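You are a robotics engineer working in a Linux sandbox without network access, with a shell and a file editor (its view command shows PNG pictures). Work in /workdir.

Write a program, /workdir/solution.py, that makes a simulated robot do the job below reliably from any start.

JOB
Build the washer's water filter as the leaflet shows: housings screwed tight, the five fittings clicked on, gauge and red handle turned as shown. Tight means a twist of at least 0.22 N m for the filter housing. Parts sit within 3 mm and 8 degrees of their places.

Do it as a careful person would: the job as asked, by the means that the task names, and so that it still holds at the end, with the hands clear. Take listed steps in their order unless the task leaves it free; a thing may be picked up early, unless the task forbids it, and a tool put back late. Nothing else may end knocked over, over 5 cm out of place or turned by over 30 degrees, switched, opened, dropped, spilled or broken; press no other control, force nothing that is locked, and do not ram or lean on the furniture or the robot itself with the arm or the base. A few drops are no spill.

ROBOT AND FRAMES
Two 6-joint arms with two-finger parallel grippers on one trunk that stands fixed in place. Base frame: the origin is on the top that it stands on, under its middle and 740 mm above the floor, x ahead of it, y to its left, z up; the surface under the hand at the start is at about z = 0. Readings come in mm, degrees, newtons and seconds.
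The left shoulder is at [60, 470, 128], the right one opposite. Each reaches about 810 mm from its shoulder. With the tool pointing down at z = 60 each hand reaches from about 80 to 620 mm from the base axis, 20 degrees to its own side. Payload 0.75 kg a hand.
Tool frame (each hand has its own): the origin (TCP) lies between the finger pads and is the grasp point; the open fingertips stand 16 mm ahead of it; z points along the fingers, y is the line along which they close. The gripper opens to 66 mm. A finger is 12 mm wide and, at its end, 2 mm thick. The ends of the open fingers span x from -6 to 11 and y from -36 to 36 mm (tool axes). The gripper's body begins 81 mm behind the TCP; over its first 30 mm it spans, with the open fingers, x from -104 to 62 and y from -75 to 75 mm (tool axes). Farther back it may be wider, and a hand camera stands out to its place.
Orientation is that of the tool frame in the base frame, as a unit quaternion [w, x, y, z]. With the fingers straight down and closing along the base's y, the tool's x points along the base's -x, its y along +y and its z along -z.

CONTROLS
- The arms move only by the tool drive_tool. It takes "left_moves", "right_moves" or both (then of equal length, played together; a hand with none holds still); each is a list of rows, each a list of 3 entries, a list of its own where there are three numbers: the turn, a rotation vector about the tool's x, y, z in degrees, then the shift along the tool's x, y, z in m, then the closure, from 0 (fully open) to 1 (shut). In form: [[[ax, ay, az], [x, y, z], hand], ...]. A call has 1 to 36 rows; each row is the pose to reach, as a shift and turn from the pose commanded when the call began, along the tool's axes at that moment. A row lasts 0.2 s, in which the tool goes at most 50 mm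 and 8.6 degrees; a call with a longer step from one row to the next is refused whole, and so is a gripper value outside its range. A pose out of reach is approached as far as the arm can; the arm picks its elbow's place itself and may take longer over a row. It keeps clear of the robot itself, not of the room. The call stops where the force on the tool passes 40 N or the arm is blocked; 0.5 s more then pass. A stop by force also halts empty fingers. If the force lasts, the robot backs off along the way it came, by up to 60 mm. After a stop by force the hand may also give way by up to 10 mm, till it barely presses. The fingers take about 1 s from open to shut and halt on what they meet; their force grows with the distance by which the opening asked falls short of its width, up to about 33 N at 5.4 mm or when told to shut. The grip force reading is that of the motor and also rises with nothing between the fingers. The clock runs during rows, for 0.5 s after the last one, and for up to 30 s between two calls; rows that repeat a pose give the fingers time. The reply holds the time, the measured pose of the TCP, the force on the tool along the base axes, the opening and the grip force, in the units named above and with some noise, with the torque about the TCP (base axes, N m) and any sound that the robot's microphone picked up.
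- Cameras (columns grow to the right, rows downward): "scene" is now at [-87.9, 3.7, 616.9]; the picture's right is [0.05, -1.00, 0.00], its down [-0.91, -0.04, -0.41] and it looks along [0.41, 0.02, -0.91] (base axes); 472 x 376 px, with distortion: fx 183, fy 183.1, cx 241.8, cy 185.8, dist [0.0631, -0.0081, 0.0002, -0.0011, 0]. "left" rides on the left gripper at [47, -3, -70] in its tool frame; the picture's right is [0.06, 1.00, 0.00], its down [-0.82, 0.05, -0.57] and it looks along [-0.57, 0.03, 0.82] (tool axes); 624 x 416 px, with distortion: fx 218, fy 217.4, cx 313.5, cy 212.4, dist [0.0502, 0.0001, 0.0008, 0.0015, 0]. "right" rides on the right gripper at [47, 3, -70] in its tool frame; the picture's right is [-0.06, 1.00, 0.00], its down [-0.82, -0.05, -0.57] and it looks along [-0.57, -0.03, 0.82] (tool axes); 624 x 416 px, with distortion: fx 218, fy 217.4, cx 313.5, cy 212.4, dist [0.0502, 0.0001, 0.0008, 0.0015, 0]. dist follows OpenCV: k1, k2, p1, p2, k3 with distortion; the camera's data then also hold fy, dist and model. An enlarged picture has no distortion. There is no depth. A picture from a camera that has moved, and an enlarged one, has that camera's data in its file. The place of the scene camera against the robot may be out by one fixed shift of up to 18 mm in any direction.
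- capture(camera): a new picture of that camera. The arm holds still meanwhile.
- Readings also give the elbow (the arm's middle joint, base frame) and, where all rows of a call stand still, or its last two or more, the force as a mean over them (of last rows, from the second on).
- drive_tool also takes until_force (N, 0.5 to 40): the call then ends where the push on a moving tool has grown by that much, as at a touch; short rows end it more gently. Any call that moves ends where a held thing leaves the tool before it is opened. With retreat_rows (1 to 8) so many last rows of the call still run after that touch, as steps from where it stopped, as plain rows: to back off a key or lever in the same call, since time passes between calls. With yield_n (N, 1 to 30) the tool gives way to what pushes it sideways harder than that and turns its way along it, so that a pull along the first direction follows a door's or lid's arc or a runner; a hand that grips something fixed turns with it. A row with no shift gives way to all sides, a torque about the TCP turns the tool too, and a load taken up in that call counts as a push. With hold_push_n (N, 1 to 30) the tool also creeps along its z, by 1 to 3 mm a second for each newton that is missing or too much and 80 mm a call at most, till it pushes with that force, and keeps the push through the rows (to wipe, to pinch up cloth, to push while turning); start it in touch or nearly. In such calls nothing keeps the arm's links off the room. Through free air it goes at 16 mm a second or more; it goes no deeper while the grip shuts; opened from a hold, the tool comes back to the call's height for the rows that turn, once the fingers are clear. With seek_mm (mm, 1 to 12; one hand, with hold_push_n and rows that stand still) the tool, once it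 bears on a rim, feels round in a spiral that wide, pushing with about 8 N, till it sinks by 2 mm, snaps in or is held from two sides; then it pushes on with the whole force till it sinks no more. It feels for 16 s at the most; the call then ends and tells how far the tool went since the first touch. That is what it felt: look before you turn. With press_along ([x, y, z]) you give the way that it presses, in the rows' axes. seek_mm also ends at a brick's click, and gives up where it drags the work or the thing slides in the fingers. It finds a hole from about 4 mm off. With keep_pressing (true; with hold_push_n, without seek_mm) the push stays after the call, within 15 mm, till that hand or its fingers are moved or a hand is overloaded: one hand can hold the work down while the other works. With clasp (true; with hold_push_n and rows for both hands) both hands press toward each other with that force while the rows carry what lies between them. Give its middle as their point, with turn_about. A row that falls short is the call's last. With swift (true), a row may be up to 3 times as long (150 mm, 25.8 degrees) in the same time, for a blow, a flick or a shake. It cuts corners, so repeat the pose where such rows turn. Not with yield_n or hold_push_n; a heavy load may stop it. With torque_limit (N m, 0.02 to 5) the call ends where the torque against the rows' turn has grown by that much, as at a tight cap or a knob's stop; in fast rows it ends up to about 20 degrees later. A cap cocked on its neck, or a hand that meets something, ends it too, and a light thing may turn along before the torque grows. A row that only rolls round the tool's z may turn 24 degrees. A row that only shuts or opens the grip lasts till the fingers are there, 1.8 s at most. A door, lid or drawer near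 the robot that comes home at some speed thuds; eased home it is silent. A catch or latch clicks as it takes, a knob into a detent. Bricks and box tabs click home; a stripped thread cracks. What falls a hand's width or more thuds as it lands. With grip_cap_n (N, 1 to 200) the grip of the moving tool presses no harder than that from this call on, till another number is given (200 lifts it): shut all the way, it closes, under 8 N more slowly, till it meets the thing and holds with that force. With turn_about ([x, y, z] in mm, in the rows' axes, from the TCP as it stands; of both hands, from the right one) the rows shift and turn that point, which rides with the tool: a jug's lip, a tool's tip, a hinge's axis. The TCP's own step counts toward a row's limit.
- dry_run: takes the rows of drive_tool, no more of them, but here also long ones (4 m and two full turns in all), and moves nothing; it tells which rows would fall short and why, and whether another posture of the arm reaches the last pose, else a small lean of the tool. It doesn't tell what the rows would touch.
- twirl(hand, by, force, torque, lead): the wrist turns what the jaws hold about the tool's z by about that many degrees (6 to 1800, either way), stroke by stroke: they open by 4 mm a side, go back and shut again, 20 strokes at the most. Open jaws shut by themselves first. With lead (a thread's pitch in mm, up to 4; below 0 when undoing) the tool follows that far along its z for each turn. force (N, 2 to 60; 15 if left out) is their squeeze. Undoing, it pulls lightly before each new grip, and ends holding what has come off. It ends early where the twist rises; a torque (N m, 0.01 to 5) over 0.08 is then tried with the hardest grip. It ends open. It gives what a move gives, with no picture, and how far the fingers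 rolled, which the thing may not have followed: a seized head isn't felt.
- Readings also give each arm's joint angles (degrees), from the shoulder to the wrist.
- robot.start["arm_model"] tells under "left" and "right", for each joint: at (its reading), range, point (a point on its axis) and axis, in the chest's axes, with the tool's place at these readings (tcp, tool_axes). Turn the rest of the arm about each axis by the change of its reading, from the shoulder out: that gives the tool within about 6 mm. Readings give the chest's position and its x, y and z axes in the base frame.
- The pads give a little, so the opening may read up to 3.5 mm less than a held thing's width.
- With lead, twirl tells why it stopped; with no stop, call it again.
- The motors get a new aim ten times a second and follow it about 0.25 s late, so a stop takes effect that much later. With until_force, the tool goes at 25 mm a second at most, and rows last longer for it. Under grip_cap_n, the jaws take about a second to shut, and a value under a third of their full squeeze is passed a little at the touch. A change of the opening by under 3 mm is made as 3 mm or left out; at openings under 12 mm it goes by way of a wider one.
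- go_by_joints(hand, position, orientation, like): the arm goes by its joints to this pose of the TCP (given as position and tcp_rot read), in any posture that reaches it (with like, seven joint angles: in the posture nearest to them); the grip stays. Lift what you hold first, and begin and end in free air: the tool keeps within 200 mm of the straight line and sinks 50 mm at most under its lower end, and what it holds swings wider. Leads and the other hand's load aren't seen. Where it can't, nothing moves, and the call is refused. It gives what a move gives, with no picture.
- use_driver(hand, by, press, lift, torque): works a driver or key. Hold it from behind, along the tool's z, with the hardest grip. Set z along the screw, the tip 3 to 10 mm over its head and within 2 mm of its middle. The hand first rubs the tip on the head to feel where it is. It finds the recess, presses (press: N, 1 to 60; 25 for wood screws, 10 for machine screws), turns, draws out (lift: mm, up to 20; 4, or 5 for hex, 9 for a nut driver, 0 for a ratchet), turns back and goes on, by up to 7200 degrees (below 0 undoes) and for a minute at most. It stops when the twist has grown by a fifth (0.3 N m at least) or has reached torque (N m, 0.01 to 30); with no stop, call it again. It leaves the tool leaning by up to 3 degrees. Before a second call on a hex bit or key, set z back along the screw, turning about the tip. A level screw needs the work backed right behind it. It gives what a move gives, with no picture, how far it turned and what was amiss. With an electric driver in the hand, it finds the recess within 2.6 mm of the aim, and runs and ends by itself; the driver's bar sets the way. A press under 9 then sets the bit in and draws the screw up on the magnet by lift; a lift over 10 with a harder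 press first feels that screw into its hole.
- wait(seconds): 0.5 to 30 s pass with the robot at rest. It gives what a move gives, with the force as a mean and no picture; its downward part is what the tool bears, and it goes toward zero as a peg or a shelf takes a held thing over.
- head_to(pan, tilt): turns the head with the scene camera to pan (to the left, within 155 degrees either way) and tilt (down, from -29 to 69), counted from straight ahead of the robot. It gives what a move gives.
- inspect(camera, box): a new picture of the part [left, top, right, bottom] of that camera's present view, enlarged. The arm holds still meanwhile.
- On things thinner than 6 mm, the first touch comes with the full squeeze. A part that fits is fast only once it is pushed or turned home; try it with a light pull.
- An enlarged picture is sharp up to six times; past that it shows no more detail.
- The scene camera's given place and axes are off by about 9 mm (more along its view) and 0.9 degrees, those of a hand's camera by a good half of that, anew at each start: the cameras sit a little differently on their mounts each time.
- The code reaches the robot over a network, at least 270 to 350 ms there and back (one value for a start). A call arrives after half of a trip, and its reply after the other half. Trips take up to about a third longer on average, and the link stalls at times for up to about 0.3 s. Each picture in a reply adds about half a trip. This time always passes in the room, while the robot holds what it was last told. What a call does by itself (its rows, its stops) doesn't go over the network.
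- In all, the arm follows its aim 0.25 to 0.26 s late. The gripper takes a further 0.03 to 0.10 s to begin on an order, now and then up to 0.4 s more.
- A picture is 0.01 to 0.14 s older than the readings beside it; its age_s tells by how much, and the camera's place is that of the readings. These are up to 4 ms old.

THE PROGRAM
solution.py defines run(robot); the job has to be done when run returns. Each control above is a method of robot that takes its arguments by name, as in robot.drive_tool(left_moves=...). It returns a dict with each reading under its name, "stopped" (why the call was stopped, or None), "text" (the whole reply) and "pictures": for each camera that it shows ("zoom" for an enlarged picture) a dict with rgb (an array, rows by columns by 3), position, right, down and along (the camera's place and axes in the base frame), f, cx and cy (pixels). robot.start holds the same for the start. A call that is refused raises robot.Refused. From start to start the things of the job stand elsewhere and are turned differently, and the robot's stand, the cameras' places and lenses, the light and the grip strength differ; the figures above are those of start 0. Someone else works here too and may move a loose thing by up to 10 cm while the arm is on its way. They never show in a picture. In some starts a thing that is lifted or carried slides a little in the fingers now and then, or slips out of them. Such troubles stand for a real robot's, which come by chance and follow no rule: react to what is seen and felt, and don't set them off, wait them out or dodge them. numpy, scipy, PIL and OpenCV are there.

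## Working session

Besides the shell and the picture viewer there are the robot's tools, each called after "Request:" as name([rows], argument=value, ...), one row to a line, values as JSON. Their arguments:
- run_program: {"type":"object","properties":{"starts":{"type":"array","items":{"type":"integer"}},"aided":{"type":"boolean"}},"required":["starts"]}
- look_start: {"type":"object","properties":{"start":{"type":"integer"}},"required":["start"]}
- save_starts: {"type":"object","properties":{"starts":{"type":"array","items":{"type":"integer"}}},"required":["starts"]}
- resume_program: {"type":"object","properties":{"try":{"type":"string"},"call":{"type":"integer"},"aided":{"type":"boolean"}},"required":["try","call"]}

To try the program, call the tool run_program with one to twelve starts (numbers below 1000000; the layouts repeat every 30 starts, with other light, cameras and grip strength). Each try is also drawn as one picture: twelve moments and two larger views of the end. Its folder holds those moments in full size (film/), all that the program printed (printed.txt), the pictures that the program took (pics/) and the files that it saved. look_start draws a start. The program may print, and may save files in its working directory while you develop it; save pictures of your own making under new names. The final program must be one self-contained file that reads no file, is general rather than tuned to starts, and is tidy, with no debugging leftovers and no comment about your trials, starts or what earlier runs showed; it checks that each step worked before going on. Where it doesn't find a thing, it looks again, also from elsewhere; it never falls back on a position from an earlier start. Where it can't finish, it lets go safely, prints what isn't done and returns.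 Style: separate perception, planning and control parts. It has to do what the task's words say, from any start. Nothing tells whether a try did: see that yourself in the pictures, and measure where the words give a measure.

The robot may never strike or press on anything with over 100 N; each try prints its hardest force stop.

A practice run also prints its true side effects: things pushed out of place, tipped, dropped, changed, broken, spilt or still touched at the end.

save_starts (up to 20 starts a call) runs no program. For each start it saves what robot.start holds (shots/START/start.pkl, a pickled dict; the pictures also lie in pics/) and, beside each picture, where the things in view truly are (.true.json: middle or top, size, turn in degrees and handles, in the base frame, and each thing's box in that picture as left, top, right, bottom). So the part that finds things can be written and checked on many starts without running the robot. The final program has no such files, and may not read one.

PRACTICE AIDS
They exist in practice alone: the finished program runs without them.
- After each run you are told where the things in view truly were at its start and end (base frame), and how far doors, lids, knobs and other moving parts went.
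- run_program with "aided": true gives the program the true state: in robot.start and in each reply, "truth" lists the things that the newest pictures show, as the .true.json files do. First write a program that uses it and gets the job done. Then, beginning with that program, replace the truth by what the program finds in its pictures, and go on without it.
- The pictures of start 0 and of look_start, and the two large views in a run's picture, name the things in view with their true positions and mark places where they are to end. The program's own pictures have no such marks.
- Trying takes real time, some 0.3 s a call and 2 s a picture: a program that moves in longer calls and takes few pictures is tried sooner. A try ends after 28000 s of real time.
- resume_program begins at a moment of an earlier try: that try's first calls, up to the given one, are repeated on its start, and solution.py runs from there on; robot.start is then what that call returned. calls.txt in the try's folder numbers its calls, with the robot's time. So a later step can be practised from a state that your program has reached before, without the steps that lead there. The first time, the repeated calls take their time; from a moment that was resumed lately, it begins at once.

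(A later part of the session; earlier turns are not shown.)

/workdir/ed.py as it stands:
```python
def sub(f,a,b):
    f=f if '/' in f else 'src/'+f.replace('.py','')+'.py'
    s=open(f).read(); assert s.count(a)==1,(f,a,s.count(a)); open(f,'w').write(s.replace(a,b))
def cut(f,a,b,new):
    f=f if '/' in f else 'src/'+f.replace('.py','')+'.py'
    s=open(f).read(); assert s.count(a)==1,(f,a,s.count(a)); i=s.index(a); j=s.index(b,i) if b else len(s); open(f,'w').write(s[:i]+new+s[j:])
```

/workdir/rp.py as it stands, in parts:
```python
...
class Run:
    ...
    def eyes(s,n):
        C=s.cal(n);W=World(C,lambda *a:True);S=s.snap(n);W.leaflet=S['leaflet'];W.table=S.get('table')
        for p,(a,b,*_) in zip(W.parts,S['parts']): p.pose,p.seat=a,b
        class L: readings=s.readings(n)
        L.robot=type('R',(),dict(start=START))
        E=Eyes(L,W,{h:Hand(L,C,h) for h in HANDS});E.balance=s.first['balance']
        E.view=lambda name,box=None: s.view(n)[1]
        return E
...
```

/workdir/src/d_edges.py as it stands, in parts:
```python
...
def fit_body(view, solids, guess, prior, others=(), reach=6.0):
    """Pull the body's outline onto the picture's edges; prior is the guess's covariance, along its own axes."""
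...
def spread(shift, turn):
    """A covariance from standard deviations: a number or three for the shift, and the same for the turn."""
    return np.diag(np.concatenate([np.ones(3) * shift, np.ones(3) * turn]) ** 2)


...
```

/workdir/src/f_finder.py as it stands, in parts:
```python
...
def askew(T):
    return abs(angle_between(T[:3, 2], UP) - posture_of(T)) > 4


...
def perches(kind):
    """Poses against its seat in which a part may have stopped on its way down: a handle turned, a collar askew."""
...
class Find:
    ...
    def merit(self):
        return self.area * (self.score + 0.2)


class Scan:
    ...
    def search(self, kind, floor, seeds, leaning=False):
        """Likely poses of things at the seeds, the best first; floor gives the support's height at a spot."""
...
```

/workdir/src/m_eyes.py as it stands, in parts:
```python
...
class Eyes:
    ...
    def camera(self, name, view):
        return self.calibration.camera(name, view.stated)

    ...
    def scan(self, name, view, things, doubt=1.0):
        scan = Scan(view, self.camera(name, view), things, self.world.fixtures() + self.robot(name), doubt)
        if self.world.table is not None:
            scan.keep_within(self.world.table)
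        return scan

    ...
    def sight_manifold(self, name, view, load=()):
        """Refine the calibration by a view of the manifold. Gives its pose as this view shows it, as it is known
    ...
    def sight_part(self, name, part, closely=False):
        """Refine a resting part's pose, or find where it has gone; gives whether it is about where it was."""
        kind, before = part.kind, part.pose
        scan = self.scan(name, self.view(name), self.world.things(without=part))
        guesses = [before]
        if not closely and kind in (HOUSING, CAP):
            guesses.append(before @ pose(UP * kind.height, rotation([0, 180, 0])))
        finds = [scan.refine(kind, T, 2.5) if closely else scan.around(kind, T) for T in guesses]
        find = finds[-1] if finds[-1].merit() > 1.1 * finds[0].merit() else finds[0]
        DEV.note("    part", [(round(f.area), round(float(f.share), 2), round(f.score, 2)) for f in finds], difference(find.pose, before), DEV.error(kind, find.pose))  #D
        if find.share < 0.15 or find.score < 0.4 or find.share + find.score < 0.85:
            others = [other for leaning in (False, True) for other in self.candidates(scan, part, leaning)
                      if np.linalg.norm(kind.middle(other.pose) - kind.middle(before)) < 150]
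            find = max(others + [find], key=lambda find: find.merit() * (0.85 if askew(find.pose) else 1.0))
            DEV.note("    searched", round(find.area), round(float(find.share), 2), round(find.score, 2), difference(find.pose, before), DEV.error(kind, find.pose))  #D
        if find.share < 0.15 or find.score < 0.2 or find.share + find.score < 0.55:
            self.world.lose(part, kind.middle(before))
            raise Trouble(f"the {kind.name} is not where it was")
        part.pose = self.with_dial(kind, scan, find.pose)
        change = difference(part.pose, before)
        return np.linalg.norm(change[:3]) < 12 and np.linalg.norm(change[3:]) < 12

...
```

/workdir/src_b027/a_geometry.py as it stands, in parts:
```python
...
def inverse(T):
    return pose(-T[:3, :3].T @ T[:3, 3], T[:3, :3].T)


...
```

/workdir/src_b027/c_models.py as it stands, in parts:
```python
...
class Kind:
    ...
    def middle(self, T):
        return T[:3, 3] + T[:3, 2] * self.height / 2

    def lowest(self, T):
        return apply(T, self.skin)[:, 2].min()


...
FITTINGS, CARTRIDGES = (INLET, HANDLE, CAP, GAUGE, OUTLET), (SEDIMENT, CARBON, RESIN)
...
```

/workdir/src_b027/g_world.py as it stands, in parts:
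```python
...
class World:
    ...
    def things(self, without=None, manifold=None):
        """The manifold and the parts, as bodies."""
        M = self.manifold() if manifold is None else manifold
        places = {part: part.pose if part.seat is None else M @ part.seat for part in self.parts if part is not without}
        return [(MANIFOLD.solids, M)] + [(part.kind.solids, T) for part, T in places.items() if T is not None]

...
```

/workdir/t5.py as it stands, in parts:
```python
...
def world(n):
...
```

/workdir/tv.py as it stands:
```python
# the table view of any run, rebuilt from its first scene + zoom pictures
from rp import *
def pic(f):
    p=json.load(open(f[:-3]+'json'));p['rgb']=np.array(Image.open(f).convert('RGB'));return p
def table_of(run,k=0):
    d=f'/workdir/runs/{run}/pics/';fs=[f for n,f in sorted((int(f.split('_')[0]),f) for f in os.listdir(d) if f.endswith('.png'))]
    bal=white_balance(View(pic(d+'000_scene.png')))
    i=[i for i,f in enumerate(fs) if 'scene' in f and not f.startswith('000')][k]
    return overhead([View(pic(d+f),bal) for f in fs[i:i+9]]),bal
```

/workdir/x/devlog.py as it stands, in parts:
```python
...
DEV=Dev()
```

View /workdir/v/a.png

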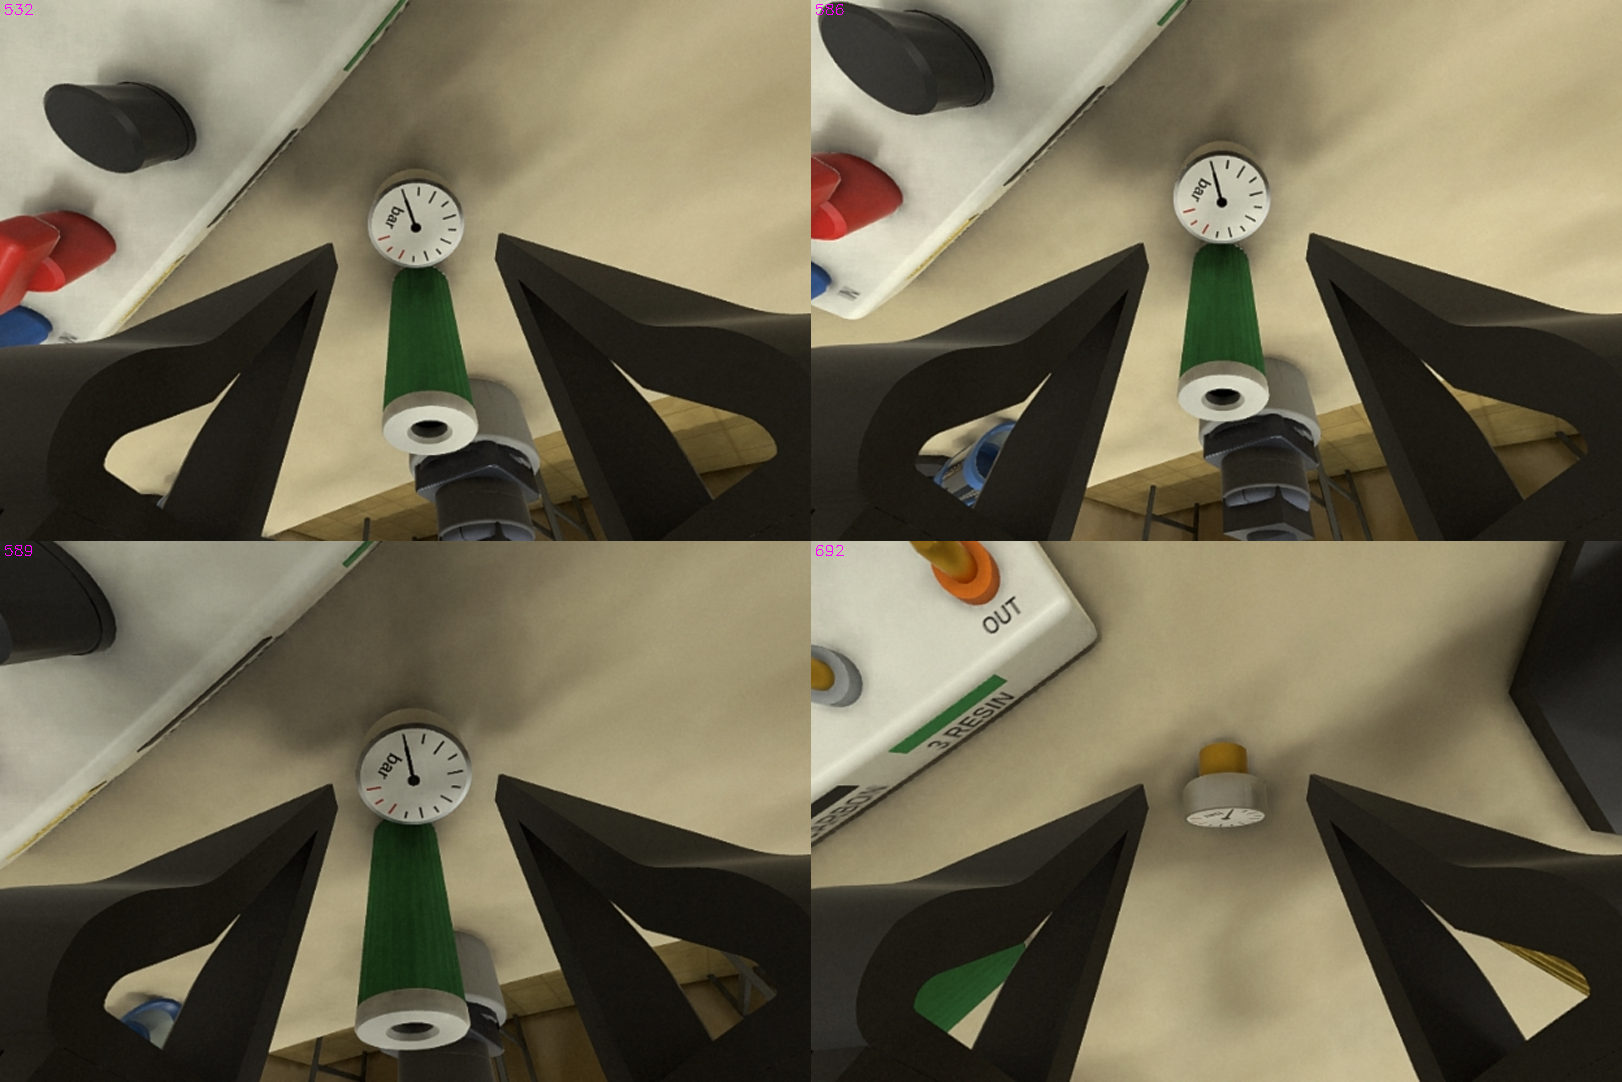

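```bash
cd /workdir; python3 - <<'E'
from ed import *
sub('m_eyes','''            find = max(others + [find], key=lambda find: find.merit() * (0.85 if askew(find.pose) else 1.0))
''','''            odds = 0.85 if kind in self.world.lost_at else 0.7
            find = max(others + [find], key=lambda find: find.merit() * (odds if askew(find.pose) else 1.0))
''')
E
W=200 ./lg 027_start59 2150 2260 'settle|manifold' | head -90; grep -h "seated" runs/02[47]_start*/log.txt | awk '/z \[3[4-9].0, 12[6-9].0\]|z \[4[0-9].0, 13[0-9].0\]/' | head -70 | cut -c1-150
```

```text
2150     push 12.0 height 41.3 off [-0.16 -0.13] F [2.8, 8.2, 22.0] Tz -0.02 w 33.5 33.4
2151     push 12.0 height 40.8 off [-0.16 -0.21] F [1.9, 6.1, 21.1] Tz 0.06 w 33.5 33.0
2152     push 16.0 height 38.6 off [-0.55 -0.79] F [-1.1, -2.4, 18.0] Tz 0.01 w 33.5 33.0
2153     push 16.0 height 37.7 off [-0.54 -0.98] F [0.9, 3.8, 22.5] Tz 0.03 w 33.5 33.4
2154     push 20.0 height 33.3 off [-0.74 -1.65] F [2.5, 6.3, 23.1] Tz 0.01 w 33.5 32.8
2158     seated 0.72 72 [-0.57 -1.16 -0.81  1.44 -0.96 -0.  ] -0.08 TRUE xy [-1.5  1.1] z [34.0, 128.0] yaw -12 tilt 3 mani [256.0, -66.0] 93.0
2158 == resin cartridge (88.0, 28.0)
2158  move resin cartridge right lean 0 cost 2.8 -> None
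2161     part [(1851, 0.81, 0.92)] [-1.24  3.97  1.56  0.98  0.17  2.63] err [ 2.8 -0.1  0.1] tilt 0/0
2164     part [(2149, 0.81, 0.86)] [-0.26  0.17  0.19  0.16 -0.03  0.37] err [ 2.5 -0.   0.3] tilt 0/0
2167   gripped F [0.4, -0.4, 3.9] Tz 0.03 w 34.1 32.6
2169     held 0.79 190 [ 0.01 -0.08 -0.22 -0.07 -0.02 -0.  ] g [ 2.57 -0.2  79.08]
2172     held 0.67 163 [ 0.09 -0.05  0.2  -0.04 -0.11 -0.  ] g [ 2.48 -0.25 78.88]
2172     miss [ 0.78 -0.86 18.03 -0.24 -0.31 -0.08]
2174     held 0.7 170 [-0.04 -0.05  0.08 -0.03 -0.01 -0.  ] g [ 2.51 -0.3  78.79]
2174     miss [-1.02  0.78  1.94 -0.08  0.08  0.13]
2176     push 0.0 height 67.8 off [0.35 0.04] F [7.1, 19.6, 2.6] Tz 0.01 w 34.1 32.5
2177     push 0.0 height 66.1 off [0.36 0.05] F [6.5, 17.9, 2.6] Tz 0.03 w 34.1 32.9
2178     push 0.0 height 64.5 off [0.07 0.07] F [7.2, 19.4, 3.5] Tz 0.02 w 34.1 33.0
2179     push 0.0 height 64.2 off [-0.03  0.07] F [5.3, 14.2, 2.3] Tz 0.05 w 34.1 33.0
2180     push 4.0 height 59.0 off [-0.31 -0.58] F [6.3, 17.8, 2.3] Tz 0.03 w 34.1 32.8
2181     push 4.0 height 56.9 off [-0.4  -0.96] F [5.2, 13.6, 2.5] Tz 0.0 w 34.1 32.8
2182     push 4.0 height 52.8 off [-0.99 -1.03] F [6.0, 16.1, 2.8] Tz 0.05 w 34.1 32.9
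2183     push 4.0 height 51.5 off [-0.79 -0.81] F [5.1, 12.2, 2.3] Tz 0.0 w 34.1 32.9
2184     push 4.0 height 50.8 off [-0.69 -0.81] F [4.7, 12.9, 4.1] Tz 0.03 w 34.1 32.7
2185     push 8.0 height 50.8 off [-0.68 -0.91] F [0.3, 2.1, 1.7] Tz -0.04 w 34.1 32.7
2186     push 12.0 height 50.7 off [-0.78 -1.  ] F [4.9, 14.4, 12.4] Tz 0.02 w 34.1 33.9
2187     push 16.0 height 50.6 off [-1.08 -1.08] F [2.4, 10.7, 11.9] Tz -0.03 w 34.1 33.2
2188     push 20.0 height 48.7 off [-1.27 -1.67] F [2.6, 11.9, 15.6] Tz -0.03 w 34.1 33.3
2189     push 20.0 height 48.3 off [-1.27 -1.65] F [-2.7, -5.0, 9.5] Tz 0.0 w 34.1 32.8
2190     push 24.0 height 45.3 off [-0.76 -2.14] F [-5.8, -9.4, 9.1] Tz -0.03 w 34.1 33.2
2191     push 24.0 height 43.4 off [-0.75 -2.13] F [-3.3, -3.0, 14.3] Tz -0.03 w 34.1 32.7
2192     push 24.0 height 43.3 off [-0.75 -2.03] F [-1.2, 1.5, 16.6] Tz 0.01 w 34.1 32.8
2196     seated 0.76 82 [-1.09  0.05  8.24 -0.1  -2.03 -0.  ] -0.07 TRUE xy [-1.4  0.5] z [42.0, 136.0] yaw -105 tilt 3 mani [256.0, -66.0] 93.0
2202     push 0.0 height 46.0 off [ 0.   -0.27] F [7.4, 20.3, 4.2] Tz 0.01 w 22.3 0.1
2203     push 0.0 height 44.8 off [0.2  0.34] F [7.7, 17.9, 4.8] Tz 0.01 w 22.3 0.3
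2204     push 0.0 height 44.8 off [0.1  0.44] F [8.3, 15.5, 6.6] Tz 0.04 w 22.3 0.7
2205     push 4.0 height 44.7 off [0.   0.35] F [7.5, 18.7, 7.9] Tz 0.07 w 22.3 0.6
2206     push 8.0 height 44.6 off [0.01 0.16] F [6.3, 17.1, 10.1] Tz 0.06 w 22.3 0.0
2207     push 12.0 height 44.6 off [-0.09 -0.14] F [4.4, 10.9, 9.7] Tz 0.04 w 22.3 0.1
2208     push 16.0 height 44.4 off [-0.08 -0.83] F [3.7, 10.9, 13.5] Tz -0.04 w 22.3 0.1
2209     push 20.0 height 44.3 off [-0.37 -1.02] F [5.0, 15.4, 20.3] Tz -0.04 w 22.3 0.2
2210     push 24.0 height 43.9 off [-0.76 -1.31] F [-0.9, 0.0, 12.7] Tz -0.04 w 22.3 0.1
2211     push 28.0 height 43.9 off [-0.96 -1.41] F [0.4, 7.0, 21.3] Tz -0.01 w 22.3 0.1
2212     push 32.0 height 43.7 off [-1.16 -1.5 ] F [0.1, 4.7, 24.7] Tz -0.03 w 22.3 0.1
2213     push 36.0 height 43.6 off [-1.17 -1.48] F [-4.4, -8.5, 19.2] Tz -0.03 w 22.3 0.2
2217     seated 0.68 53 [-1.18 -0.3   3.8  -0.98 -2.33 -0.01] -0.06 TRUE xy [-2.3  1.6] z [41.0, 135.0] yaw -105 tilt 4 mani [256.0, -66.0] 93.0
2224     push 0.0 height 43.9 off [0.03 0.93] F [6.5, 16.6, 6.3] Tz 0.02 w 22.0 0.3
2225     push 4.0 height 43.9 off [-0.06  0.94] F [3.8, 10.2, 4.2] Tz 0.0 w 22.0 0.0
2226     push 8.0 height 43.7 off [-0.25  0.06] F [1.7, 5.4, 3.7] Tz 0.04 w 22.0 0.4
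2227     push 12.0 height 43.7 off [-0.34 -0.43] F [4.7, 13.2, 9.6] Tz -0.01 w 22.0 0.7
2228     push 16.0 height 43.6 off [-0.63 -0.93] F [4.4, 10.7, 11.9] Tz 0.08 w 22.0 0.1
2229     push 20.0 height 43.6 off [-0.62 -1.41] F [-3.0, -4.8, 6.0] Tz -0.02 w 22.0 0.2
2230     push 24.0 height 43.4 off [-0.61 -1.91] F [-0.6, 2.0, 13.8] Tz -0.04 w 22.0 0.5
2231     push 28.0 height 43.3 off [-0.61 -1.91] F [1.0, 7.0, 20.7] Tz 0.03 w 22.0 0.1
2232     push 32.0 height 43.2 off [-0.72 -1.8 ] F [-3.7, -10.8, 16.1] Tz -0.04 w 22.0 0.3
2233     push 36.0 height 42.3 off [-0.53 -1.4 ] F [-4.3, -11.6, 18.2] Tz -0.07 w 22.0 0.4
2237     seated 0.69 55 [-1.23 -0.3   3.39 -0.96 -2.15 -0.01] -0.06 TRUE xy [-1.3  1.5] z [40.0, 134.0] yaw -105 tilt 4 mani [256.0, -66.0] 93.0
2242     push 0.0 height 42.8 off [0.37 0.14] F [6.8, 18.4, 4.8] Tz -0.01 w 22.0 0.5
2243     push 4.0 height 42.7 off [0.18 0.04] F [7.0, 17.6, 7.5] Tz -0.01 w 22.0 0.1
2244     push 8.0 height 42.7 off [ 0.19 -0.25] F [6.0, 16.9, 9.4] Tz 0.02 w 22.0 0.5
2245     push 12.0 height 42.4 off [ 0.1  -0.93] F [1.5, 3.6, 4.5] Tz 0.0 w 22.0 0.3
2246     push 16.0 height 42.3 off [ 0.1  -1.13] F [0.2, -0.1, 6.2] Tz 0.04 w 22.0 0.0
2247     push 20.0 height 42.2 off [ 0.2  -1.41] F [-0.7, -2.1, 9.1] Tz 0.0 w 22.0 0.0
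2248     push 24.0 height 42.1 off [-0.19 -1.81] F [0.1, 4.8, 17.7] Tz -0.04 w 22.0 0.2
2249     push 28.0 height 42.1 off [-0.19 -1.91] F [-0.5, 1.6, 17.9] Tz 0.0 w 22.0 0.4
2250     push 32.0 height 42.1 off [-0.29 -1.7 ] F [-3.8, -9.9, 15.9] Tz -0.07 w 22.0 0.1
2251     push 36.0 height 41.3 off [-0.1 -1.4] F [-4.5, -5.2, 21.4] Tz -0.09 w 22.0 0.1
2255     seated 0.67 52 [-1.16 -0.34  1.54 -0.89 -2.   -0.01] -0.06 TRUE xy [-1.4  0.5] z [38.0, 133.0] yaw -105 tilt 4 mani [256.0, -66.0] 93.0
2255 == housing (-88.0, 28.0)
 713     seated 0.86 68 [ 0.26  0.8   0.03 -0.12  0.17  0.  ] -0.07 TRUE xy [ 0. -1.] z [34.0, 126.0] yaw 148 tilt 1 mani [276.0, -76.0] -90.0
 751     seated 0.74 89 [-0.51 -0.61  0.11 -0.1  -0.53 -0.  ] 0.08 TRUE xy [0. 0.] z [35.0, 127.0] yaw -145 tilt 0 mani [276.0, -76.0] -90.0
 788     seated 0.76 97 [-0.4  -0.14  0.71 -0.08 -0.08  0.  ] 0.23 TRUE xy [0. 1.] z [35.0, 128.0] yaw 137 tilt 0 mani [276.0, -76.0] -90.0
 924     seated 0.67 118 [-1.04  0.49  0.58  0.35  0.43 -0.  ] 0.67 TRUE xy [0.5 0.5] z [43.0, 136.0] yaw 116 tilt 0 mani [276.0, -75.0] -89.0
1053     seated 0.66 123 [-0.44 -0.39  0.25 -0.43  0.23  0.  ] 0.64 TRUE xy [ 0.5 -0. ] z [43.0, 136.0] yaw -169 tilt 0 mani [276.0, -75.0] -89.0
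1189     seated 0.7 135 [-0.69 -0.59 -0.08 -0.69  0.61 -0.  ] 0.65 TRUE xy [ 0.5 -0.5] z [43.0, 136.0] yaw 172 tilt 0 mani [276.0, -75.0] -89.0
 984     seated 0.87 75 [ 0.41  1.02 -0.63 -1.52  0.   -0.  ] -0.04 TRUE xy [-1.1  0.1] z [34.0, 128.0] yaw 11 tilt 3 mani [301.0, -68.0] -88.0
1020     seated 0.81 93 [-0.36 -0.66 -0.24 -0.04  0.07  0.  ] 0.06 TRUE xy [ 1. -0.] z [34.0, 126.0] yaw -56 tilt 1 mani [301.0, -68.0] -88.0
1059     seated 0.79 91 [-0.58 -0.78 -0.34 -0.44 -0.49  0.  ] 0.21 TRUE xy [ 1.  -0.1] z [34.0, 126.0] yaw -87 tilt 1 mani [301.0, -68.0] -88.0
1201     seated 0.63 115 [-0.19  0.18  0.73  0.04 -0.16  0.  ] 0.6 TRUE xy [0.9 0.1] z [43.0, 136.0] yaw -108 tilt 0 mani [301.0, -68.0] -88.0
1369     seated 0.71 126 [-1.12  0.12 -0.28 -0.01  0.71 -0.  ] 0.7 TRUE xy [-0.  0.] z [43.0, 136.0] yaw 166 tilt 0 mani [301.0, -68.0] -88.0
1497     seated 0.76 135 [-0.42 -1.01 -0.02 -0.64  0.18 -0.  ] 0.68 TRUE xy [ 0.  -0.1] z [43.0, 135.0] yaw 122 tilt 0 mani [301.0, -68.0] -88.0
 734     seated 0.75 92 [-0.11  0.49 -0.62  0.03 -0.47  0.  ] 0.1 TRUE xy [-0.5  0.5] z [34.0, 126.0] yaw -166 tilt 0 mani [251.0, 2.0] -91.0
 776     seated 0.81 94 [-0.78 -0.93  0.22  1.44 -0.59 -0.  ] 0.03 TRUE xy [ 1.5 -1. ] z [34.0, 128.0] yaw -45 tilt 2 mani [251.0, 2.0] -91.0
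 813     seated 0.78 99 [ 0.21 -0.83 -0.36  0.02 -0.7  -0.  ] 0.12 TRUE xy [ 0.5 -0.5] z [35.0, 127.0] yaw 164 tilt 1 mani [251.0, 2.0] -91.0
 934     seated 0.71 139 [-0.37 -0.18  0.58 -0.16  0.23  0.  ] 0.72 TRUE xy [ 0.5 -0.5] z [43.0, 136.0] yaw 57 tilt 0 mani [251.0, 3.0] -91.0
1082     seated 0.67 123 [ 1.36 -0.21  0.79 -0.23 -0.82 -0.  ] 0.62 TRUE xy [0.5 0. ] z [43.0, 136.0] yaw 89 tilt 0 mani [251.0, 3.0] -91.0
1219     seated 0.7 130 [-0.62 -0.36  0.37 -0.39  0.68  0.  ] 0.64 TRUE xy [ 0.5 -0.5] z [43.0, 136.0] yaw -141 tilt 0 mani [251.0, 3.0] -91.0
 887     seated 0.73 90 [-0.24 -0.51  1.97 -0.28 -0.65  0.  ] 0.14 TRUE xy [-0.  -0.9] z [36.0, 129.0] yaw 108 tilt 1 mani [318.0, -31.0] -100.0
 907     seated 0.88 86 [-1.28  0.69  0.39 -0.05 -0.97 -0.  ] 0.04 TRUE xy [-1.  -1.1] z [34.0, 127.0] yaw 108 tilt 2 mani [318.0, -31.0] -100.0
 992     seated 0.98 92 [-1.27 -0.45  1.19  0.24 -0.24  0.  ] 0.01 TRUE xy [ 0.2 -0.5] z [34.0, 127.0] yaw 4 tilt 1 mani [318.0, -31.0] -100.0
1030     seated 0.9 100 [-0.32 -0.96  1.62  0.51 -0.37 -0.  ] 0.18 TRUE xy [ 0.5 -0.2] z [36.0, 129.0] yaw 0 tilt 1 mani [318.0, -31.0] -100.0
1046     seated 0.94 91 [-0.35 -1.11 -0.28  0.16 -0.3   0.  ] 0.06 TRUE xy [ 0.5 -0.2] z [34.0, 126.0] yaw 0 tilt 0 mani [318.0, -31.0] -100.0
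1182     seated 0.71 131 [-0.41 -0.86  0.95 -1.05  0.18 -0.  ] 0.65 TRUE xy [-0.  -0.9] z [43.0, 136.0] yaw 11 tilt 0 mani [318.0, -30.0] -100.0
1325     seated 0.77 133 [ 0.47 -0.71  0.82 -0.12 -0.65  0.  ] 0.67 TRUE xy [0.1 0.4] z [43.0, 136.0] yaw 74 tilt 0 mani [318.0, -31.0] -100.0
1467     seated 0.79 141 [-0.05 -0.71  0.63 -0.38 -0.37  0.  ] 0.66 TRUE xy [-0.5 -0.4] z [43.0, 135.0] yaw 80 tilt 0 mani [318.0, -32.0] -100.0
 870     seated 0.65 84 [ 0.46 -0.63 -0.9  -0.48 -0.25  0.  ] 0.16 TRUE xy [-0.   1.1] z [34.0, 126.0] yaw -166 tilt 1 mani [252.0, 100.0] -88.0
 943     seated 0.72 93 [ 0.83  0.3   1.22 -0.81  0.25 -0.  ] 0.13 TRUE xy [-1.   0.1] z [35.0, 128.0] yaw 62 tilt 1 mani [252.0, 100.0] -88.0
1003     seated 0.92 80 [-1.04 -1.13 -0.06  0.82 -0.55 -0.  ] -0.02 TRUE xy [ 1.  -0.1] z [34.0, 127.0] yaw 11 tilt 2 mani [252.0, 100.0] -88.0
1147     seated 0.68 128 [ 0.09 -0.28  0.24 -0.03 -0.02  0.  ] 0.66 TRUE xy [-0.1  0.1] z [43.0, 136.0] yaw 144 tilt 0 mani [252.0, 100.0] -88.0
1300     seated 0.69 133 [-0.31  0.23  0.85 -0.06  0.59 -0.  ] 0.66 TRUE xy [-0.  0.] z [43.0, 136.0] yaw -143 tilt 0 mani [252.0, 100.0] -88.0
1473     seated 0.62 118 [ 0.68 -0.26  0.96  0.37 -0.17 -0.  ] 0.67 TRUE xy [ 0.  -0.1] z [43.0, 136.0] yaw -30 tilt 0 mani [253.0, 100.0] -88.0
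1040     seated 0.72 73 [-0.41  0.66 -0.2   0.05 -0.36  0.  ] -0.01 TRUE xy [-0.8  0.7] z [34.0, 126.0] yaw 103 tilt 0 mani [169.0, -67.0] 103.0
1115     seated 0.77 63 [-0.3  -0.27  1.56 -0.51 -0.25 -0.  ] -0.08 TRUE xy [0.5 0.6] z [34.0, 126.0] yaw 168 tilt 1 mani [169.0, -67.0] 103.0
1132     seated 0.71 55 [-0.46 -0.21 -0.09 -0.08 -0.36  0.  ] -0.08 TRUE xy [-0.5  0.9] z [34.0, 126.0] yaw 168 tilt 0 mani [169.0, -67.0] 103.0
1234     seated 0.65 65 [ 0.04 -0.63 -0.11 -0.18 -0.11 -0.  ] -0.03 TRUE xy [-0.5  0. ] z [34.0, 126.0] yaw 76 tilt 180 mani [169.0, -67.0] 103.0
1367     seated 0.63 112 [-0.37 -0.35 -0.42 -0.64  0.25 -0.  ] 0.54 TRUE xy [-0.1 -0.5] z [43.0, 136.0] yaw -31 tilt 0 mani [169.0, -68.0] 103.0
1558     seated 0.49 89 [-0.39  0.43  0.31  0.5   0.16  0.  ] 0.43 TRUE xy [-0.7 -0.1] z [43.0, 136.0] yaw 45 tilt 0 mani [169.0, -67.0] 103.0
1767     seated 0.44 82 [-0.29  0.24  0.38  0.16  0.78 -0.  ] 0.39 TRUE xy [-0.5  0. ] z [43.0, 136.0] yaw -78 tilt 0 mani [170.0, -67.0] 103.0
 765     seated 0.78 85 [-0.25  0.65 -0.17 -0.51  0.6  -0.  ] 0.09 TRUE xy [-1.1 -0.9] z [34.0, 126.0] yaw -87 tilt 0 mani [293.0, -25.0] -88.0
 803     seated 0.83 99 [-0.9  -0.45  7.95  0.56 -1.06 -0.  ] 0.07 TRUE xy [ 1. -0.] z [42.0, 135.0] yaw -106 tilt 1 mani [293.0, -25.0] -88.0
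 826     seated 0.91 76 [-1.01 -0.68  0.12  0.35 -1.56 -0.  ] 0.0 TRUE xy [ 1. -0.] z [34.0, 128.0] yaw -106 tilt 3 mani [293.0, -25.0] -88.0
 866     seated 0.79 99 [-0.12 -0.76  0.63  0.3  -0.6  -0.  ] 0.22 TRUE xy [ 1.  -0.1] z [35.0, 128.0] yaw 100 tilt 1 mani [293.0, -25.0] -88.0
1022     seated 0.71 129 [-1.08  0.04  0.38  0.17  0.95 -0.  ] 0.72 TRUE xy [-0.1  0.1] z [43.0, 135.0] yaw 128 tilt 0 mani [293.0, -25.0] -88.0
1161     seated 0.73 130 [ 0.44 -0.34  0.44  0.27 -0.55 -0.  ] 0.66 TRUE xy [-0.  0.] z [43.0, 136.0] yaw 91 tilt 0 mani [293.0, -25.0] -88.0
1332     seated 0.78 148 [-0.12 -0.2  -0.1  -0.2   0.18 -0.  ] 0.7 TRUE xy [ 0.  -0.1] z [43.0, 136.0] yaw 152 tilt 0 mani [293.0, -25.0] -88.0
 692     seated 0.87 83 [ 0.19  1.49  0.88 -1.04  0.78 -0.  ] 0.06 TRUE xy [-2. -1.] z [34.0, 128.0] yaw -119 tilt 2 mani [296.0, -66.0] -90.0
 733     seated 0.87 113 [-0.61 -0.09 -0.84 -0.02 -0.66 -0.  ] 0.12 TRUE xy [ 0. -1.] z [34.0, 126.0] yaw -154 tilt 0 mani [296.0, -66.0] -90.0
 773     seated 0.8 109 [-0.05 -0.67 -0.65  0.77 -0.38 -0.  ] 0.3 TRUE xy [ 0. -1.] z [34.0, 126.0] yaw 151 tilt 1 mani [296.0, -66.0] -90.0
 947     seated 0.63 122 [-0.08 -0.07  0.75  0.38 -0.33  0.  ] 0.68 TRUE xy [0.5 0.5] z [43.0, 136.0] yaw -120 tilt 0 mani [295.0, -65.0] -89.0
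1085     seated 0.68 131 [-0.61  0.53  0.79  0.06  0.04  0.  ] 0.63 TRUE xy [ 0.5 -0. ] z [43.0, 136.0] yaw -166 tilt 0 mani [295.0, -65.0] -89.0
1253     seated 0.75 149 [-0.3  -0.09  0.46  0.03 -0.09 -0.  ] 0.64 TRUE xy [0. 1.] z [43.0, 136.0] yaw 136 tilt 0 mani [296.0, -65.0] -90.0
 747     seated 0.78 101 [ 0.63  0.01 -0.61 -0.04  0.09  0.  ] 0.23 TRUE xy [-0.8 -0.8] z [34.0, 126.0] yaw -147 tilt 0 mani [209.0, 7.0] -107.0
 785     seated 0.72 94 [ 0.24  0.73  0.05 -0.06  0.4   0.  ] 0.17 TRUE xy [-1.5  0.8] z [34.0, 127.0] yaw 58 tilt 1 mani [209.0, 7.0] -107.0
 827     seated 0.75 96 [ 0.53 -0.74 -0.6   0.26 -0.18  0.  ] -0.03 TRUE xy [0.4 1.1] z [34.0, 126.0] yaw -164 tilt 0 mani [209.0, 7.0] -107.0
 993     seated 0.68 134 [-0.07 -0.57  0.78 -0.2   0.09  0.  ] 0.66 TRUE xy [-0.8 -0.8] z [43.0, 136.0] yaw 151 tilt 0 mani [209.0, 7.0] -107.0
1116     seated 0.63 125 [-0.42 -0.89  0.71 -0.49  0.49 -0.  ] 0.65 TRUE xy [-0.2  0.2] z [43.0, 136.0] yaw -138 tilt 0 mani [209.0, 7.0] -107.0
1241     seated 0.59 117 [-0.9  -1.27  0.69 -0.31  0.46 -0.  ] 0.63 TRUE xy [-0.6  0.8] z [43.0, 136.0] yaw -143 tilt 0 mani [209.0, 7.0] -107.0
 988     seated 0.75 95 [ 0.12  0.79  1.81 -1.    0.57 -0.  ] 0.15 TRUE xy [-1.  -0.6] z [36.0, 129.0] yaw -174 tilt 1 mani [218.0, -10.0] -97.0
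1005     seated 0.74 69 [ 0.43  0.52 -0.12 -0.78  0.43  0.  ] 0.01 TRUE xy [-1.  -0.6] z [34.0, 127.0] yaw -174 tilt 1 mani [218.0, -10.0] -97.0
1051     seated 0.73 72 [-0.33 -1.02 -0.3   1.16 -0.49 -0.  ] -0.07 TRUE xy [ 1.7 -0.6] z [34.0, 127.0] yaw -100 tilt 2 mani [218.0, -10.0] -97.0
1093     seated 0.73 79 [ 0.01 -0.82  0.32  0.31 -0.8  -0.  ] -0.05 TRUE xy [1.2 0.1] z [35.0, 128.0] yaw -9 tilt 1 mani [218.0, -10.0] -97.0
1231     seated 0.66 126 [-0.08 -0.28  0.53  0.14  0.27 -0.  ] 0.68 TRUE xy [0.9 0.6] z [43.0, 136.0] yaw 132 tilt 0 mani [218.0, -10.0] -97.0
1370     seated 0.71 129 [-0.64 -0.6   0.66 -0.7   0.32 -0.  ] 0.61 TRUE xy [0.6 0.3] z [43.0, 136.0] yaw -167 tilt 0 mani [218.0, -10.0] -97.0
1511     seated 0.67 125 [-0.12 -0.4   0.75 -0.96  0.1   0.  ] 0.59 TRUE xy [-0.7 -0.2] z [43.0, 136.0] yaw 176 tilt 0 mani [218.0, -11.0] -97.0
 701     seated 0.8 74 [-0.72 -0.75  0.14 -0.44 -0.04 -0.  ] -0.06 TRUE xy [-0.2 -0. ] z [34.0, 127.0] yaw 29 tilt 1 mani [262.0, -61.0] -83.0
 740     seated 0.79 89 [-0.23 -0.77 -0.17  0.02 -0.22  0.  ] 0.07 TRUE xy [1.4 0. ] z [34.0, 126.0] yaw -143 tilt 0 mani [262.0, -61.0] -83.0
 780     seated 0.82 92 [-0.64 -0.38 -0.42 -0.32 -0.04 -0.  ] 0.22 TRUE xy [ 1.  -0.6] z [34.0, 126.0] yaw -69 tilt 0 mani [262.0, -61.0] -83.0
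 909     seated 0.68 126 [ 0.25 -1.36  1.13 -0.76 -0.32 -0.  ] 0.65 TRUE xy [-0.1  1. ] z [43.0, 136.0] yaw -17 tilt 0 mani [262.0, -61.0] -83.0
1035     seated 0.71 128 [-0.38 -0.13  0.75 -0.38 -0.11  0.  ] 0.67 TRUE xy [0.4 0.2] z [43.0, 135.0] yaw -171 tilt 0 mani [263.0, -60.0] -83.0
```

```bash
cd /workdir; cat cz.py cartcheck.py; cat x/devrun.py; cat x/rig.py | head -60
```

```text
import glob,re,numpy as np,collections
rows=[]
for f in sorted(glob.glob('runs/02[134]_*/log.txt')):
    cur=None;k=0
    for l in open(f):
        if '==' in l: cur=l.split('==')[1];k=0
        if cur and 'cartridge' in cur and ' seated ' in l:
            m=re.search(r'seated (\S+) (\d+) \[(.*?)\].*z \[(.*?), (.*?)\].*tilt (\d+)',l)
            if m:
                o=[float(x) for x in m[3].split()];rows.append((f[5:-8],k,o[2],(float(m[4])+float(m[5]))/2-80.2,int(m[6])%180,float(m[1]),int(m[2])));k+=1
by=collections.defaultdict(list)
for r in rows: by[round(r[3],1)].append(r[2])
for z in sorted(by): print(z,len(by[z]),np.percentile(by[z],[0,10,50,90,100]).round(1))
print(collections.Counter(r[1] for r in rows))
print([r for r in rows if r[3]>1.2 and r[2]<2.2])
from rp import *
import glob
rows=[]
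for d in sorted(glob.glob('runs/'+sys.argv[1]+'_*')):
    if not os.path.exists(d+'/log.pkl'): continue
    R=Run(d[5:]);last={}
    for n,c in enumerate(R.calls):
        tr=c[2].get('truth') if c[3] is not None else None
        if not tr: continue
        hs=[t for t in tr if 'housing' in t['name'] and t['tilt']<3 and abs(t['centre'][2]-89)<1.5]
        for t in tr:
            if 'cartridge' in t['name']:
                for h in hs:
                    e=np.subtract(t['centre'],h['centre'])
                    if np.linalg.norm(e[:2])<8: last[t['name']]=(e[:2],t['centre'][2],t['tilt'],t['foot_top_z'])
    for k,v in last.items(): rows.append((np.linalg.norm([*v[0],v[1]-80.2]),d[5:],k,*v))
print(len(rows),np.percentile([r[0] for r in rows],[50,90,97,100]))
for r in sorted(rows,key=lambda r:-r[0])[:12]: print(*r)


def run(robot):
    t0=time.time()
    try:
        b=Builder(robot);u=b.build();DEV.note('END undone',[k.name for k,_ in u]);print('undone',[k.name for k,_ in u])
        if not u and RETEST:
            part=b.world.mounted(HOUSING,CUPS[2]);hand=b.hand_above(part);b.eyes.sight_seated(hand.name,part);DEV.note('RETEST',part.turned);b.screw(hand,part);b.park(hand)
    except Exception: DEV.note(traceback.format_exc());print(traceback.format_exc()[-700:])
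    finally: DEV.note('real s',round(time.time()-t0),{k:round(v) for k,v in DEV.real.items()},time.ctime(t0));DEV.save()
RETEST=False
class Rig:
    def __init__(s,robot,start=None):
        s.link=Link(robot);s.C=Calibration(start or robot.start);s.link.readings=start or robot.start;s.H={h:Hand(s.link,s.C,h) for h in HANDS};s.log=[];s.out=open('log.txt','w')
        call=s.link.call
        def logged(c,**k):
            r=call(c,**k);s.log.append((c,k,{a:b for a,b in r.items() if a not in('pictures','truth')},{h:s.H[h].command.copy() for h in HANDS},s.C.state.copy(),s.C.covariance.astype(np.float32)))
            if r.get('stopped'): s.p('   STOP',c,r['stopped'])
            return r
        s.link.call=logged;s.st=start or robot.start;s.truth=list(robot.start.get('truth',[]))
    def p(s,*a): print(*a,file=s.out,flush=True)
    def save(s): pickle.dump(s.log,open('log.pkl','wb'))
    def view(s,c,box=None):
        r=s.link.call('capture',camera=c) if box is None else s.link.call('inspect',camera=c,box=[float(b) for b in box])
        s.truth=r.get('truth');return View(list(r['pictures'].values())[0])
    def fingers(s,h): return (finger_solids(s.H[h].reading('width')),inverse(s.C.mount(h)))
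    def go(s,h,T,speed=35):
        H=s.H[h];q0=H.command;T0=H.pose();g=s.C.read_joints(h,T);n=6;q=[]
        for k in range(1,n):
            R=H.arm.tool(H.joints()+(g-H.joints())*k/n)[:3,:3]
            qq=s.C.read_joints(h,pose(T0[:3,3]+(T[:3,3]-T0[:3,3])*k/n,R));q.append(qq-joint_sag(qq))
        far=np.linalg.norm(T0[:3,3]-T[:3,3])>60
        return H.send(H.divide((q if far else [])+[H.aim(g,g-(q[-1]+joint_sag(q[-1]) if far else H.joints()))],speed))
    def settle(s,h,T,n=5,tol=0.5,tag=None):
        H=s.H[h];E=[]
        for i in range(n):
            e=H.pose()[:3,3]-T[:3,3];E.append(e.round(1).tolist())
            if np.hypot(*e[:2])<tol and abs(e[2])<2*tol: break
            H.step_to(T,learn=0.6)
        if tag: s.p(tag,E,H.pose()[:3,3]-T[:3,3])
    def mani(s,h,others=(),reach=8):
        C=s.C;v=s.view(h);pr=C.manifold_in(h,v.stated);G,cov=C.expect(pr);noise=carried(C.WOBBLE,G)
        f=fit_body(v,MANIFOLD,G,4*(cov+noise),[s.fingers(h)]+list(others),reach=reach)
        s.p('mani',h,round(f.score,2),f.edges,difference(f.pose,G))
        if f.score>0.55: C.update(pr,f,noise)
        return v,f
    def calibrate(s):
        C=s.C;t=s.truth[0];C.place_manifold(pose(np.r_[t['centre'][:2],0],rot_z(t['yaw'])),(1,1,0.5))
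        for h in HANDS:
            v=View(s.st['pictures'][h]);G,cov=C.expect(C.tool_in(h))
            f=max((fit_body(v,finger_solids(66),nudged(G,[0,0,z,0,0,0]),cov,reach=30) for z in(-6,0,6)),key=lambda f:f.score)
            C.update(C.tool_in(h),f,spread(0.3,0.1));s.H[h].resync()
        for h in HANDS: s.park(h)
        c=C.manifold()[:3,3]
        for h in HANDS:
            sg=1 if h=='left' else -1;az=heading(c-C.arms[h].shoulder)
            for i,(dy,yaw,tilt,z) in enumerate([(110,0,0,190),(110,-80,0,150),(60,80,0,150),(40,0,25,150),(120,30,-25,170),(170,-30,15,150)]):
                s.go(h,pose([c[0],c[1]+sg*dy,z],tool_axes(az+sg*yaw,tilt)));s.mani(h,reach=36 if i<3 else 10)
            C.refit();s.park(h)
        s.p(C.state)
    def park(s,h):
        T=s.H[h].pose();s.go(h,shifted(T,[0,0,max(0,170-T[2,3])]));s.go(h,pose([270,470 if h=='left' else -470,250],tool_axes(0)))
    def thing(s,name,near=None):
        c=[t for t in s.st['truth'] if t['name']==name]
        t=c[0] if near is None else min(c,key=lambda t:np.hypot(t['centre'][0]-near[0],t['centre'][1]-near[1]))
        return truth_pose(t)
    def tell(s,name,near=None):
        for t in s.truth or []:
            if t['name']==name and (near is None or np.hypot(t['centre'][0]-near[0],t['centre'][1]-near[1])<40):
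                s.p('   truth',name,t['centre'],t['yaw'],t['tilt'],t['foot_top_z'],'in mani',apply(inverse(truth_pose(next((u for u in s.truth if u['name']=='filter manifold'),s.st['truth'][0]))),t['centre']))
    def locate(s,h,solids,T,reach=20,sd=6,turn=0.01):
```

```bash
cd /workdir; python3 cartcheck.py '02[47]' | head -9; cat > t14.py <<'E'
# replay of sight_seated for cartridges with different priors
from rp import *
DEV.note=lambda *a:None
rows=[]
for d in sorted(glob.glob('runs/027_*'))+sorted(glob.glob('runs/024_*'))[:6]:
    if not os.path.exists(d+'/log.pkl') or '52' in d: continue
    R=Run(d[5:]);cur=None
    for l in open(d+'/log.txt'):
        if '==' in l: cur=next((k for k in CARTRIDGES if k.name in l),None)
        m=re.search(r'(\d+) +seated .*TRUE xy \[(.*?)\] z \[(.*?), (.*?)\].*tilt (\d+)',l)
        if cur and m:
            n=int(m[1]);nxt=min([k for k in R.snaps if k>=n],default=None)
            if nxt is None: continue
            E=R.eyes(n)
            for p,(a,b,*_) in zip(E.world.parts,R.snaps[nxt]['parts']): p.pose,p.seat=a,b
            p=next((p for p in E.world.parts if p.kind is cur and p.seat is not None),None)
            if p is None: continue
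            name,view=R.view(n);M=E.sight_manifold(name,view);scan=E.scan(name,view,E.world.things(p,M));back=inverse(scan.camera);out=[]
            for sh,tl in((0.7,0.7),(0.7,1.5),(0.5,2.5),(1.0,2.5)):
                prior=spread((sh,sh,3),(tl,tl,5))
                fits=[fit_body(view,cur.solids,back@M@p.seat@T,prior,scan.bodies,7) for T in perches(cur)]
                ok=[f for f in fits if cur.lowest(scan.camera@f.pose)>cur.home-3];f=max(ok or fits,key=lambda f:f.score*math.sqrt(f.edges))
                T=inverse(M)@scan.camera@f.pose;mid=cur.middle(T)-cur.middle(p.seat);out.append([*mid,f.score])
            true=[*map(float,m[2].split()),(float(m[3])+float(m[4]))/2-80.2];rows.append((true,out))
            if int(m[5])%180>=3 or true[2]>1.2: print(d[5:],n,np.array(true),*[np.array(o).round(1) for o in out])
t=np.array([r[0] for r in rows]);o=np.array([r[1] for r in rows]);print(len(t))
for i in range(o.shape[1]):
    e=o[:,i,:3]-t;print(i,'xy rms',np.sqrt((e[:,:2]**2).sum(1).mean()).round(2),'z pct',np.percentile(e[:,2],[0,5,50,95,100]),'score',o[:,i,3].mean().round(2))
E
time python3 t14.py
```

```text
69 [1.02 2.08 2.37 3.93]
3.9293765408776973 027_start59 resin cartridge [1. 0.] 84.0 0 [38.0, 130.0]
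2.3748684174075825 027_start55 carbon cartridge [-1.  2.] 81.0 2 [34.0, 127.0]
2.3748684174075825 027_start56 resin cartridge [-1. -2.] 81.0 3 [34.0, 128.0]
2.1540659228538006 024_start49 sediment cartridge [0. 2.] 81.0 2 [34.0, 128.0]
2.1540659228538006 027_start59 carbon cartridge [ 0. -2.] 81.0 3 [34.0, 128.0]
2.1540659228538006 027_start64 carbon cartridge [ 0. -2.] 81.0 3 [34.0, 128.0]
2.1540659228538006 027_start64 resin cartridge [ 0. -2.] 81.0 3 [34.0, 128.0]
2.0591260281973973 024_start45 carbon cartridge [0. 1.] 82.0 1 [35.0, 128.0]
027_start51 533 [-1.4 -0.4  2.8] [-1.1  0.1  2.2  0.7] [-1.   0.   2.3  0.7] [-0.9  0.1  2.2  0.7] [-1.1  0.   2.1  0.7]
027_start51 588 [-1.5  0.8 14.3] [-1.3  1.  12.8  0.8] [-1.3  0.9 13.2  0.8] [-1.1  0.8 12.8  0.8] [-1.3  0.9 13.1  0.8]
027_start51 651 [1.1 0.5 2.3] [1.1 0.3 1.1 0.8] [1.  0.2 1.  0.8] [0.9 0.3 1.3 0.8] [1.1 0.3 1.1 0.8]
027_start53 860 [1.  1.  6.8] [0.5 0.2 6.4 0.8] [0.4 0.2 6.4 0.7] [0.4 0.2 6.4 0.7] [0.3 0.2 6.5 0.7]
027_start54 1388 [-0.7  0.2  8.3] [-0.2 -0.5  7.5  0.8] [-0.2 -0.5  7.5  0.7] [-0.2 -0.4  7.6  0.7] [-0.2 -0.6  7.7  0.8]
027_start55 982 [-1.  -1.   0.8] [-1.8 -1.8 -0.3  0.8] [-1.7 -1.7 -0.2  0.8] [-1.6 -1.6 -0.1  0.8] [-1.7 -1.7 -0.2  0.8]
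027_start56 732 [-0.4  1.   1.8] [-0.3  2.6  1.1  0.7] [-0.3  2.3  1.3  0.7] [-0.2  2.1  1.3  0.7] [-0.7  1.8  1.3  0.7]
027_start56 824 [-1.   2.4  0.8] [-1.6  2.1 -0.4  0.7] [-1.5  2.   0.6  0.8] [-1.5  1.8  0.8  0.8] [-1.6  1.8  0.7  0.7]
027_start59 2158 [-1.5  1.1  0.8] [-2.3  1.3 -0.9  0.7] [-2.1  1.2 -0.7  0.8] [-2.   1.1 -0.5  0.8] [-2.2  1.3 -0.   0.8]
027_start59 2196 [-1.4  0.5  8.8] [-2.7  0.9  8.7  0.7] [-2.2  0.7  8.4  0.8] [-2.2  0.6  8.4  0.8] [-2.3  0.7  8.7  0.8]
027_start59 2217 [-2.3  1.6  7.8] [-2.9  1.3  3.7  0.7] [-2.6  1.3  5.   0.7] [-2.5  1.4  5.   0.7] [-2.9  1.3  5.2  0.7]
027_start59 2237 [-1.3  1.5  6.8] [-2.7  1.2  2.7  0.7] [-2.5  1.2  3.5  0.7] [-2.5  1.2  5.2  0.7] [-2.7  1.1  4.3  0.7]
027_start59 2255 [-1.4  0.5  5.3] [-2.6  1.1  2.1  0.7] [-2.4  1.1  2.9  0.7] [-2.1  1.1  2.2  0.7] [-3.8  1.   8.2  0.7]
027_start64 1793 [2.  0.2 0.8] [ 2.7 -0.4  0.2  0.7] [ 2.5 -0.3  0.5  0.7] [ 2.3 -0.2  0.4  0.7] [ 2.5 -0.4  0.6  0.7]
027_start64 1832 [ 1.3 -0.7  0.8] [ 2.7 -0.3  0.7  0.7] [ 2.4 -0.3  0.8  0.7] [ 2.3 -0.1  0.8  0.7] [ 2.7 -0.5  0.9  0.7]
024_start38 688 [ 0.  -1.  15.3] [ 0.9 -0.8 14.9  0.8] [ 0.9 -0.8 15.   0.8] [ 0.8 -0.8 14.8  0.8] [ 0.9 -0.8 14.8  0.8]
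024_start38 788 [0.  1.  1.3] [ 0.2 -0.4  0.5  0.8] [ 0.2 -0.4  0.5  0.7] [ 0.2 -0.4  0.6  0.7] [ 0.2 -0.5  0.5  0.7]
024_start39 960 [-1.1 -0.9 16.3] [-1.6 -0.9 14.7  0.7] [-1.5 -0.6 15.   0.8] [-1.4 -0.6 15.2  0.8] [-1.7 -0.7 15.4  0.8]
024_start39 984 [-1.1  0.1  0.8] [-2.3 -0.2 -0.6  0.9] [-2.3 -0.5  1.1  0.8] [-2.  -0.5  1.   0.8] [-2.1 -0.6  0.   0.9]
024_start44 887 [-0.  -0.9  2.3] [-0.2 -0.7  2.2  0.7] [-0.1 -0.6  2.2  0.7] [-0.2 -0.6  2.1  0.7] [-0.1 -0.6  2.1  0.7]
024_start44 970 [ 1.2 -0.4 14.3] [ 1.5 -1.3 14.   0.9] [ 1.4 -1.2 13.9  0.9] [ 1.3 -1.1 14.1  0.9] [ 1.5 -1.3 14.1  0.9]
024_start44 1030 [ 0.5 -0.2  2.3] [ 1.2 -1.   1.6  0.9] [ 1.1 -0.9  1.6  0.9] [ 1.  -0.8  1.8  0.8] [ 1.3 -1.1  1.7  0.9]
024_start45 943 [-1.   0.1  1.3] [-1.4 -0.3  1.2  0.7] [-1.3 -0.2  1.4  0.7] [-1.1 -0.2  1.2  0.7] [-1.4 -0.2  1.3  0.7]
024_start45 982 [ 2.  -0.1 13.3] [ 2.  -0.7 11.8  0.8] [ 1.9 -0.6 12.1  0.7] [ 1.8 -0.5 12.2  0.7] [ 2.  -0.7 12.1  0.7]
67
0 xy rms 0.86 z pct [-4.13 -2.36 -0.59  0.49  1.8 ] score 0.77
1 xy rms 0.81 z pct [-3.31 -2.06 -0.45  0.8   1.35] score 0.78
2 xy rms 0.78 z pct [-3.1  -1.57 -0.39  0.83 17.12] score 0.77
3 xy rms 0.89 z pct [-2.58 -1.22 -0.46  0.81  2.94] score 0.78
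real	0m43.790s
user	0m52.526s
sys	0m0.402s
```

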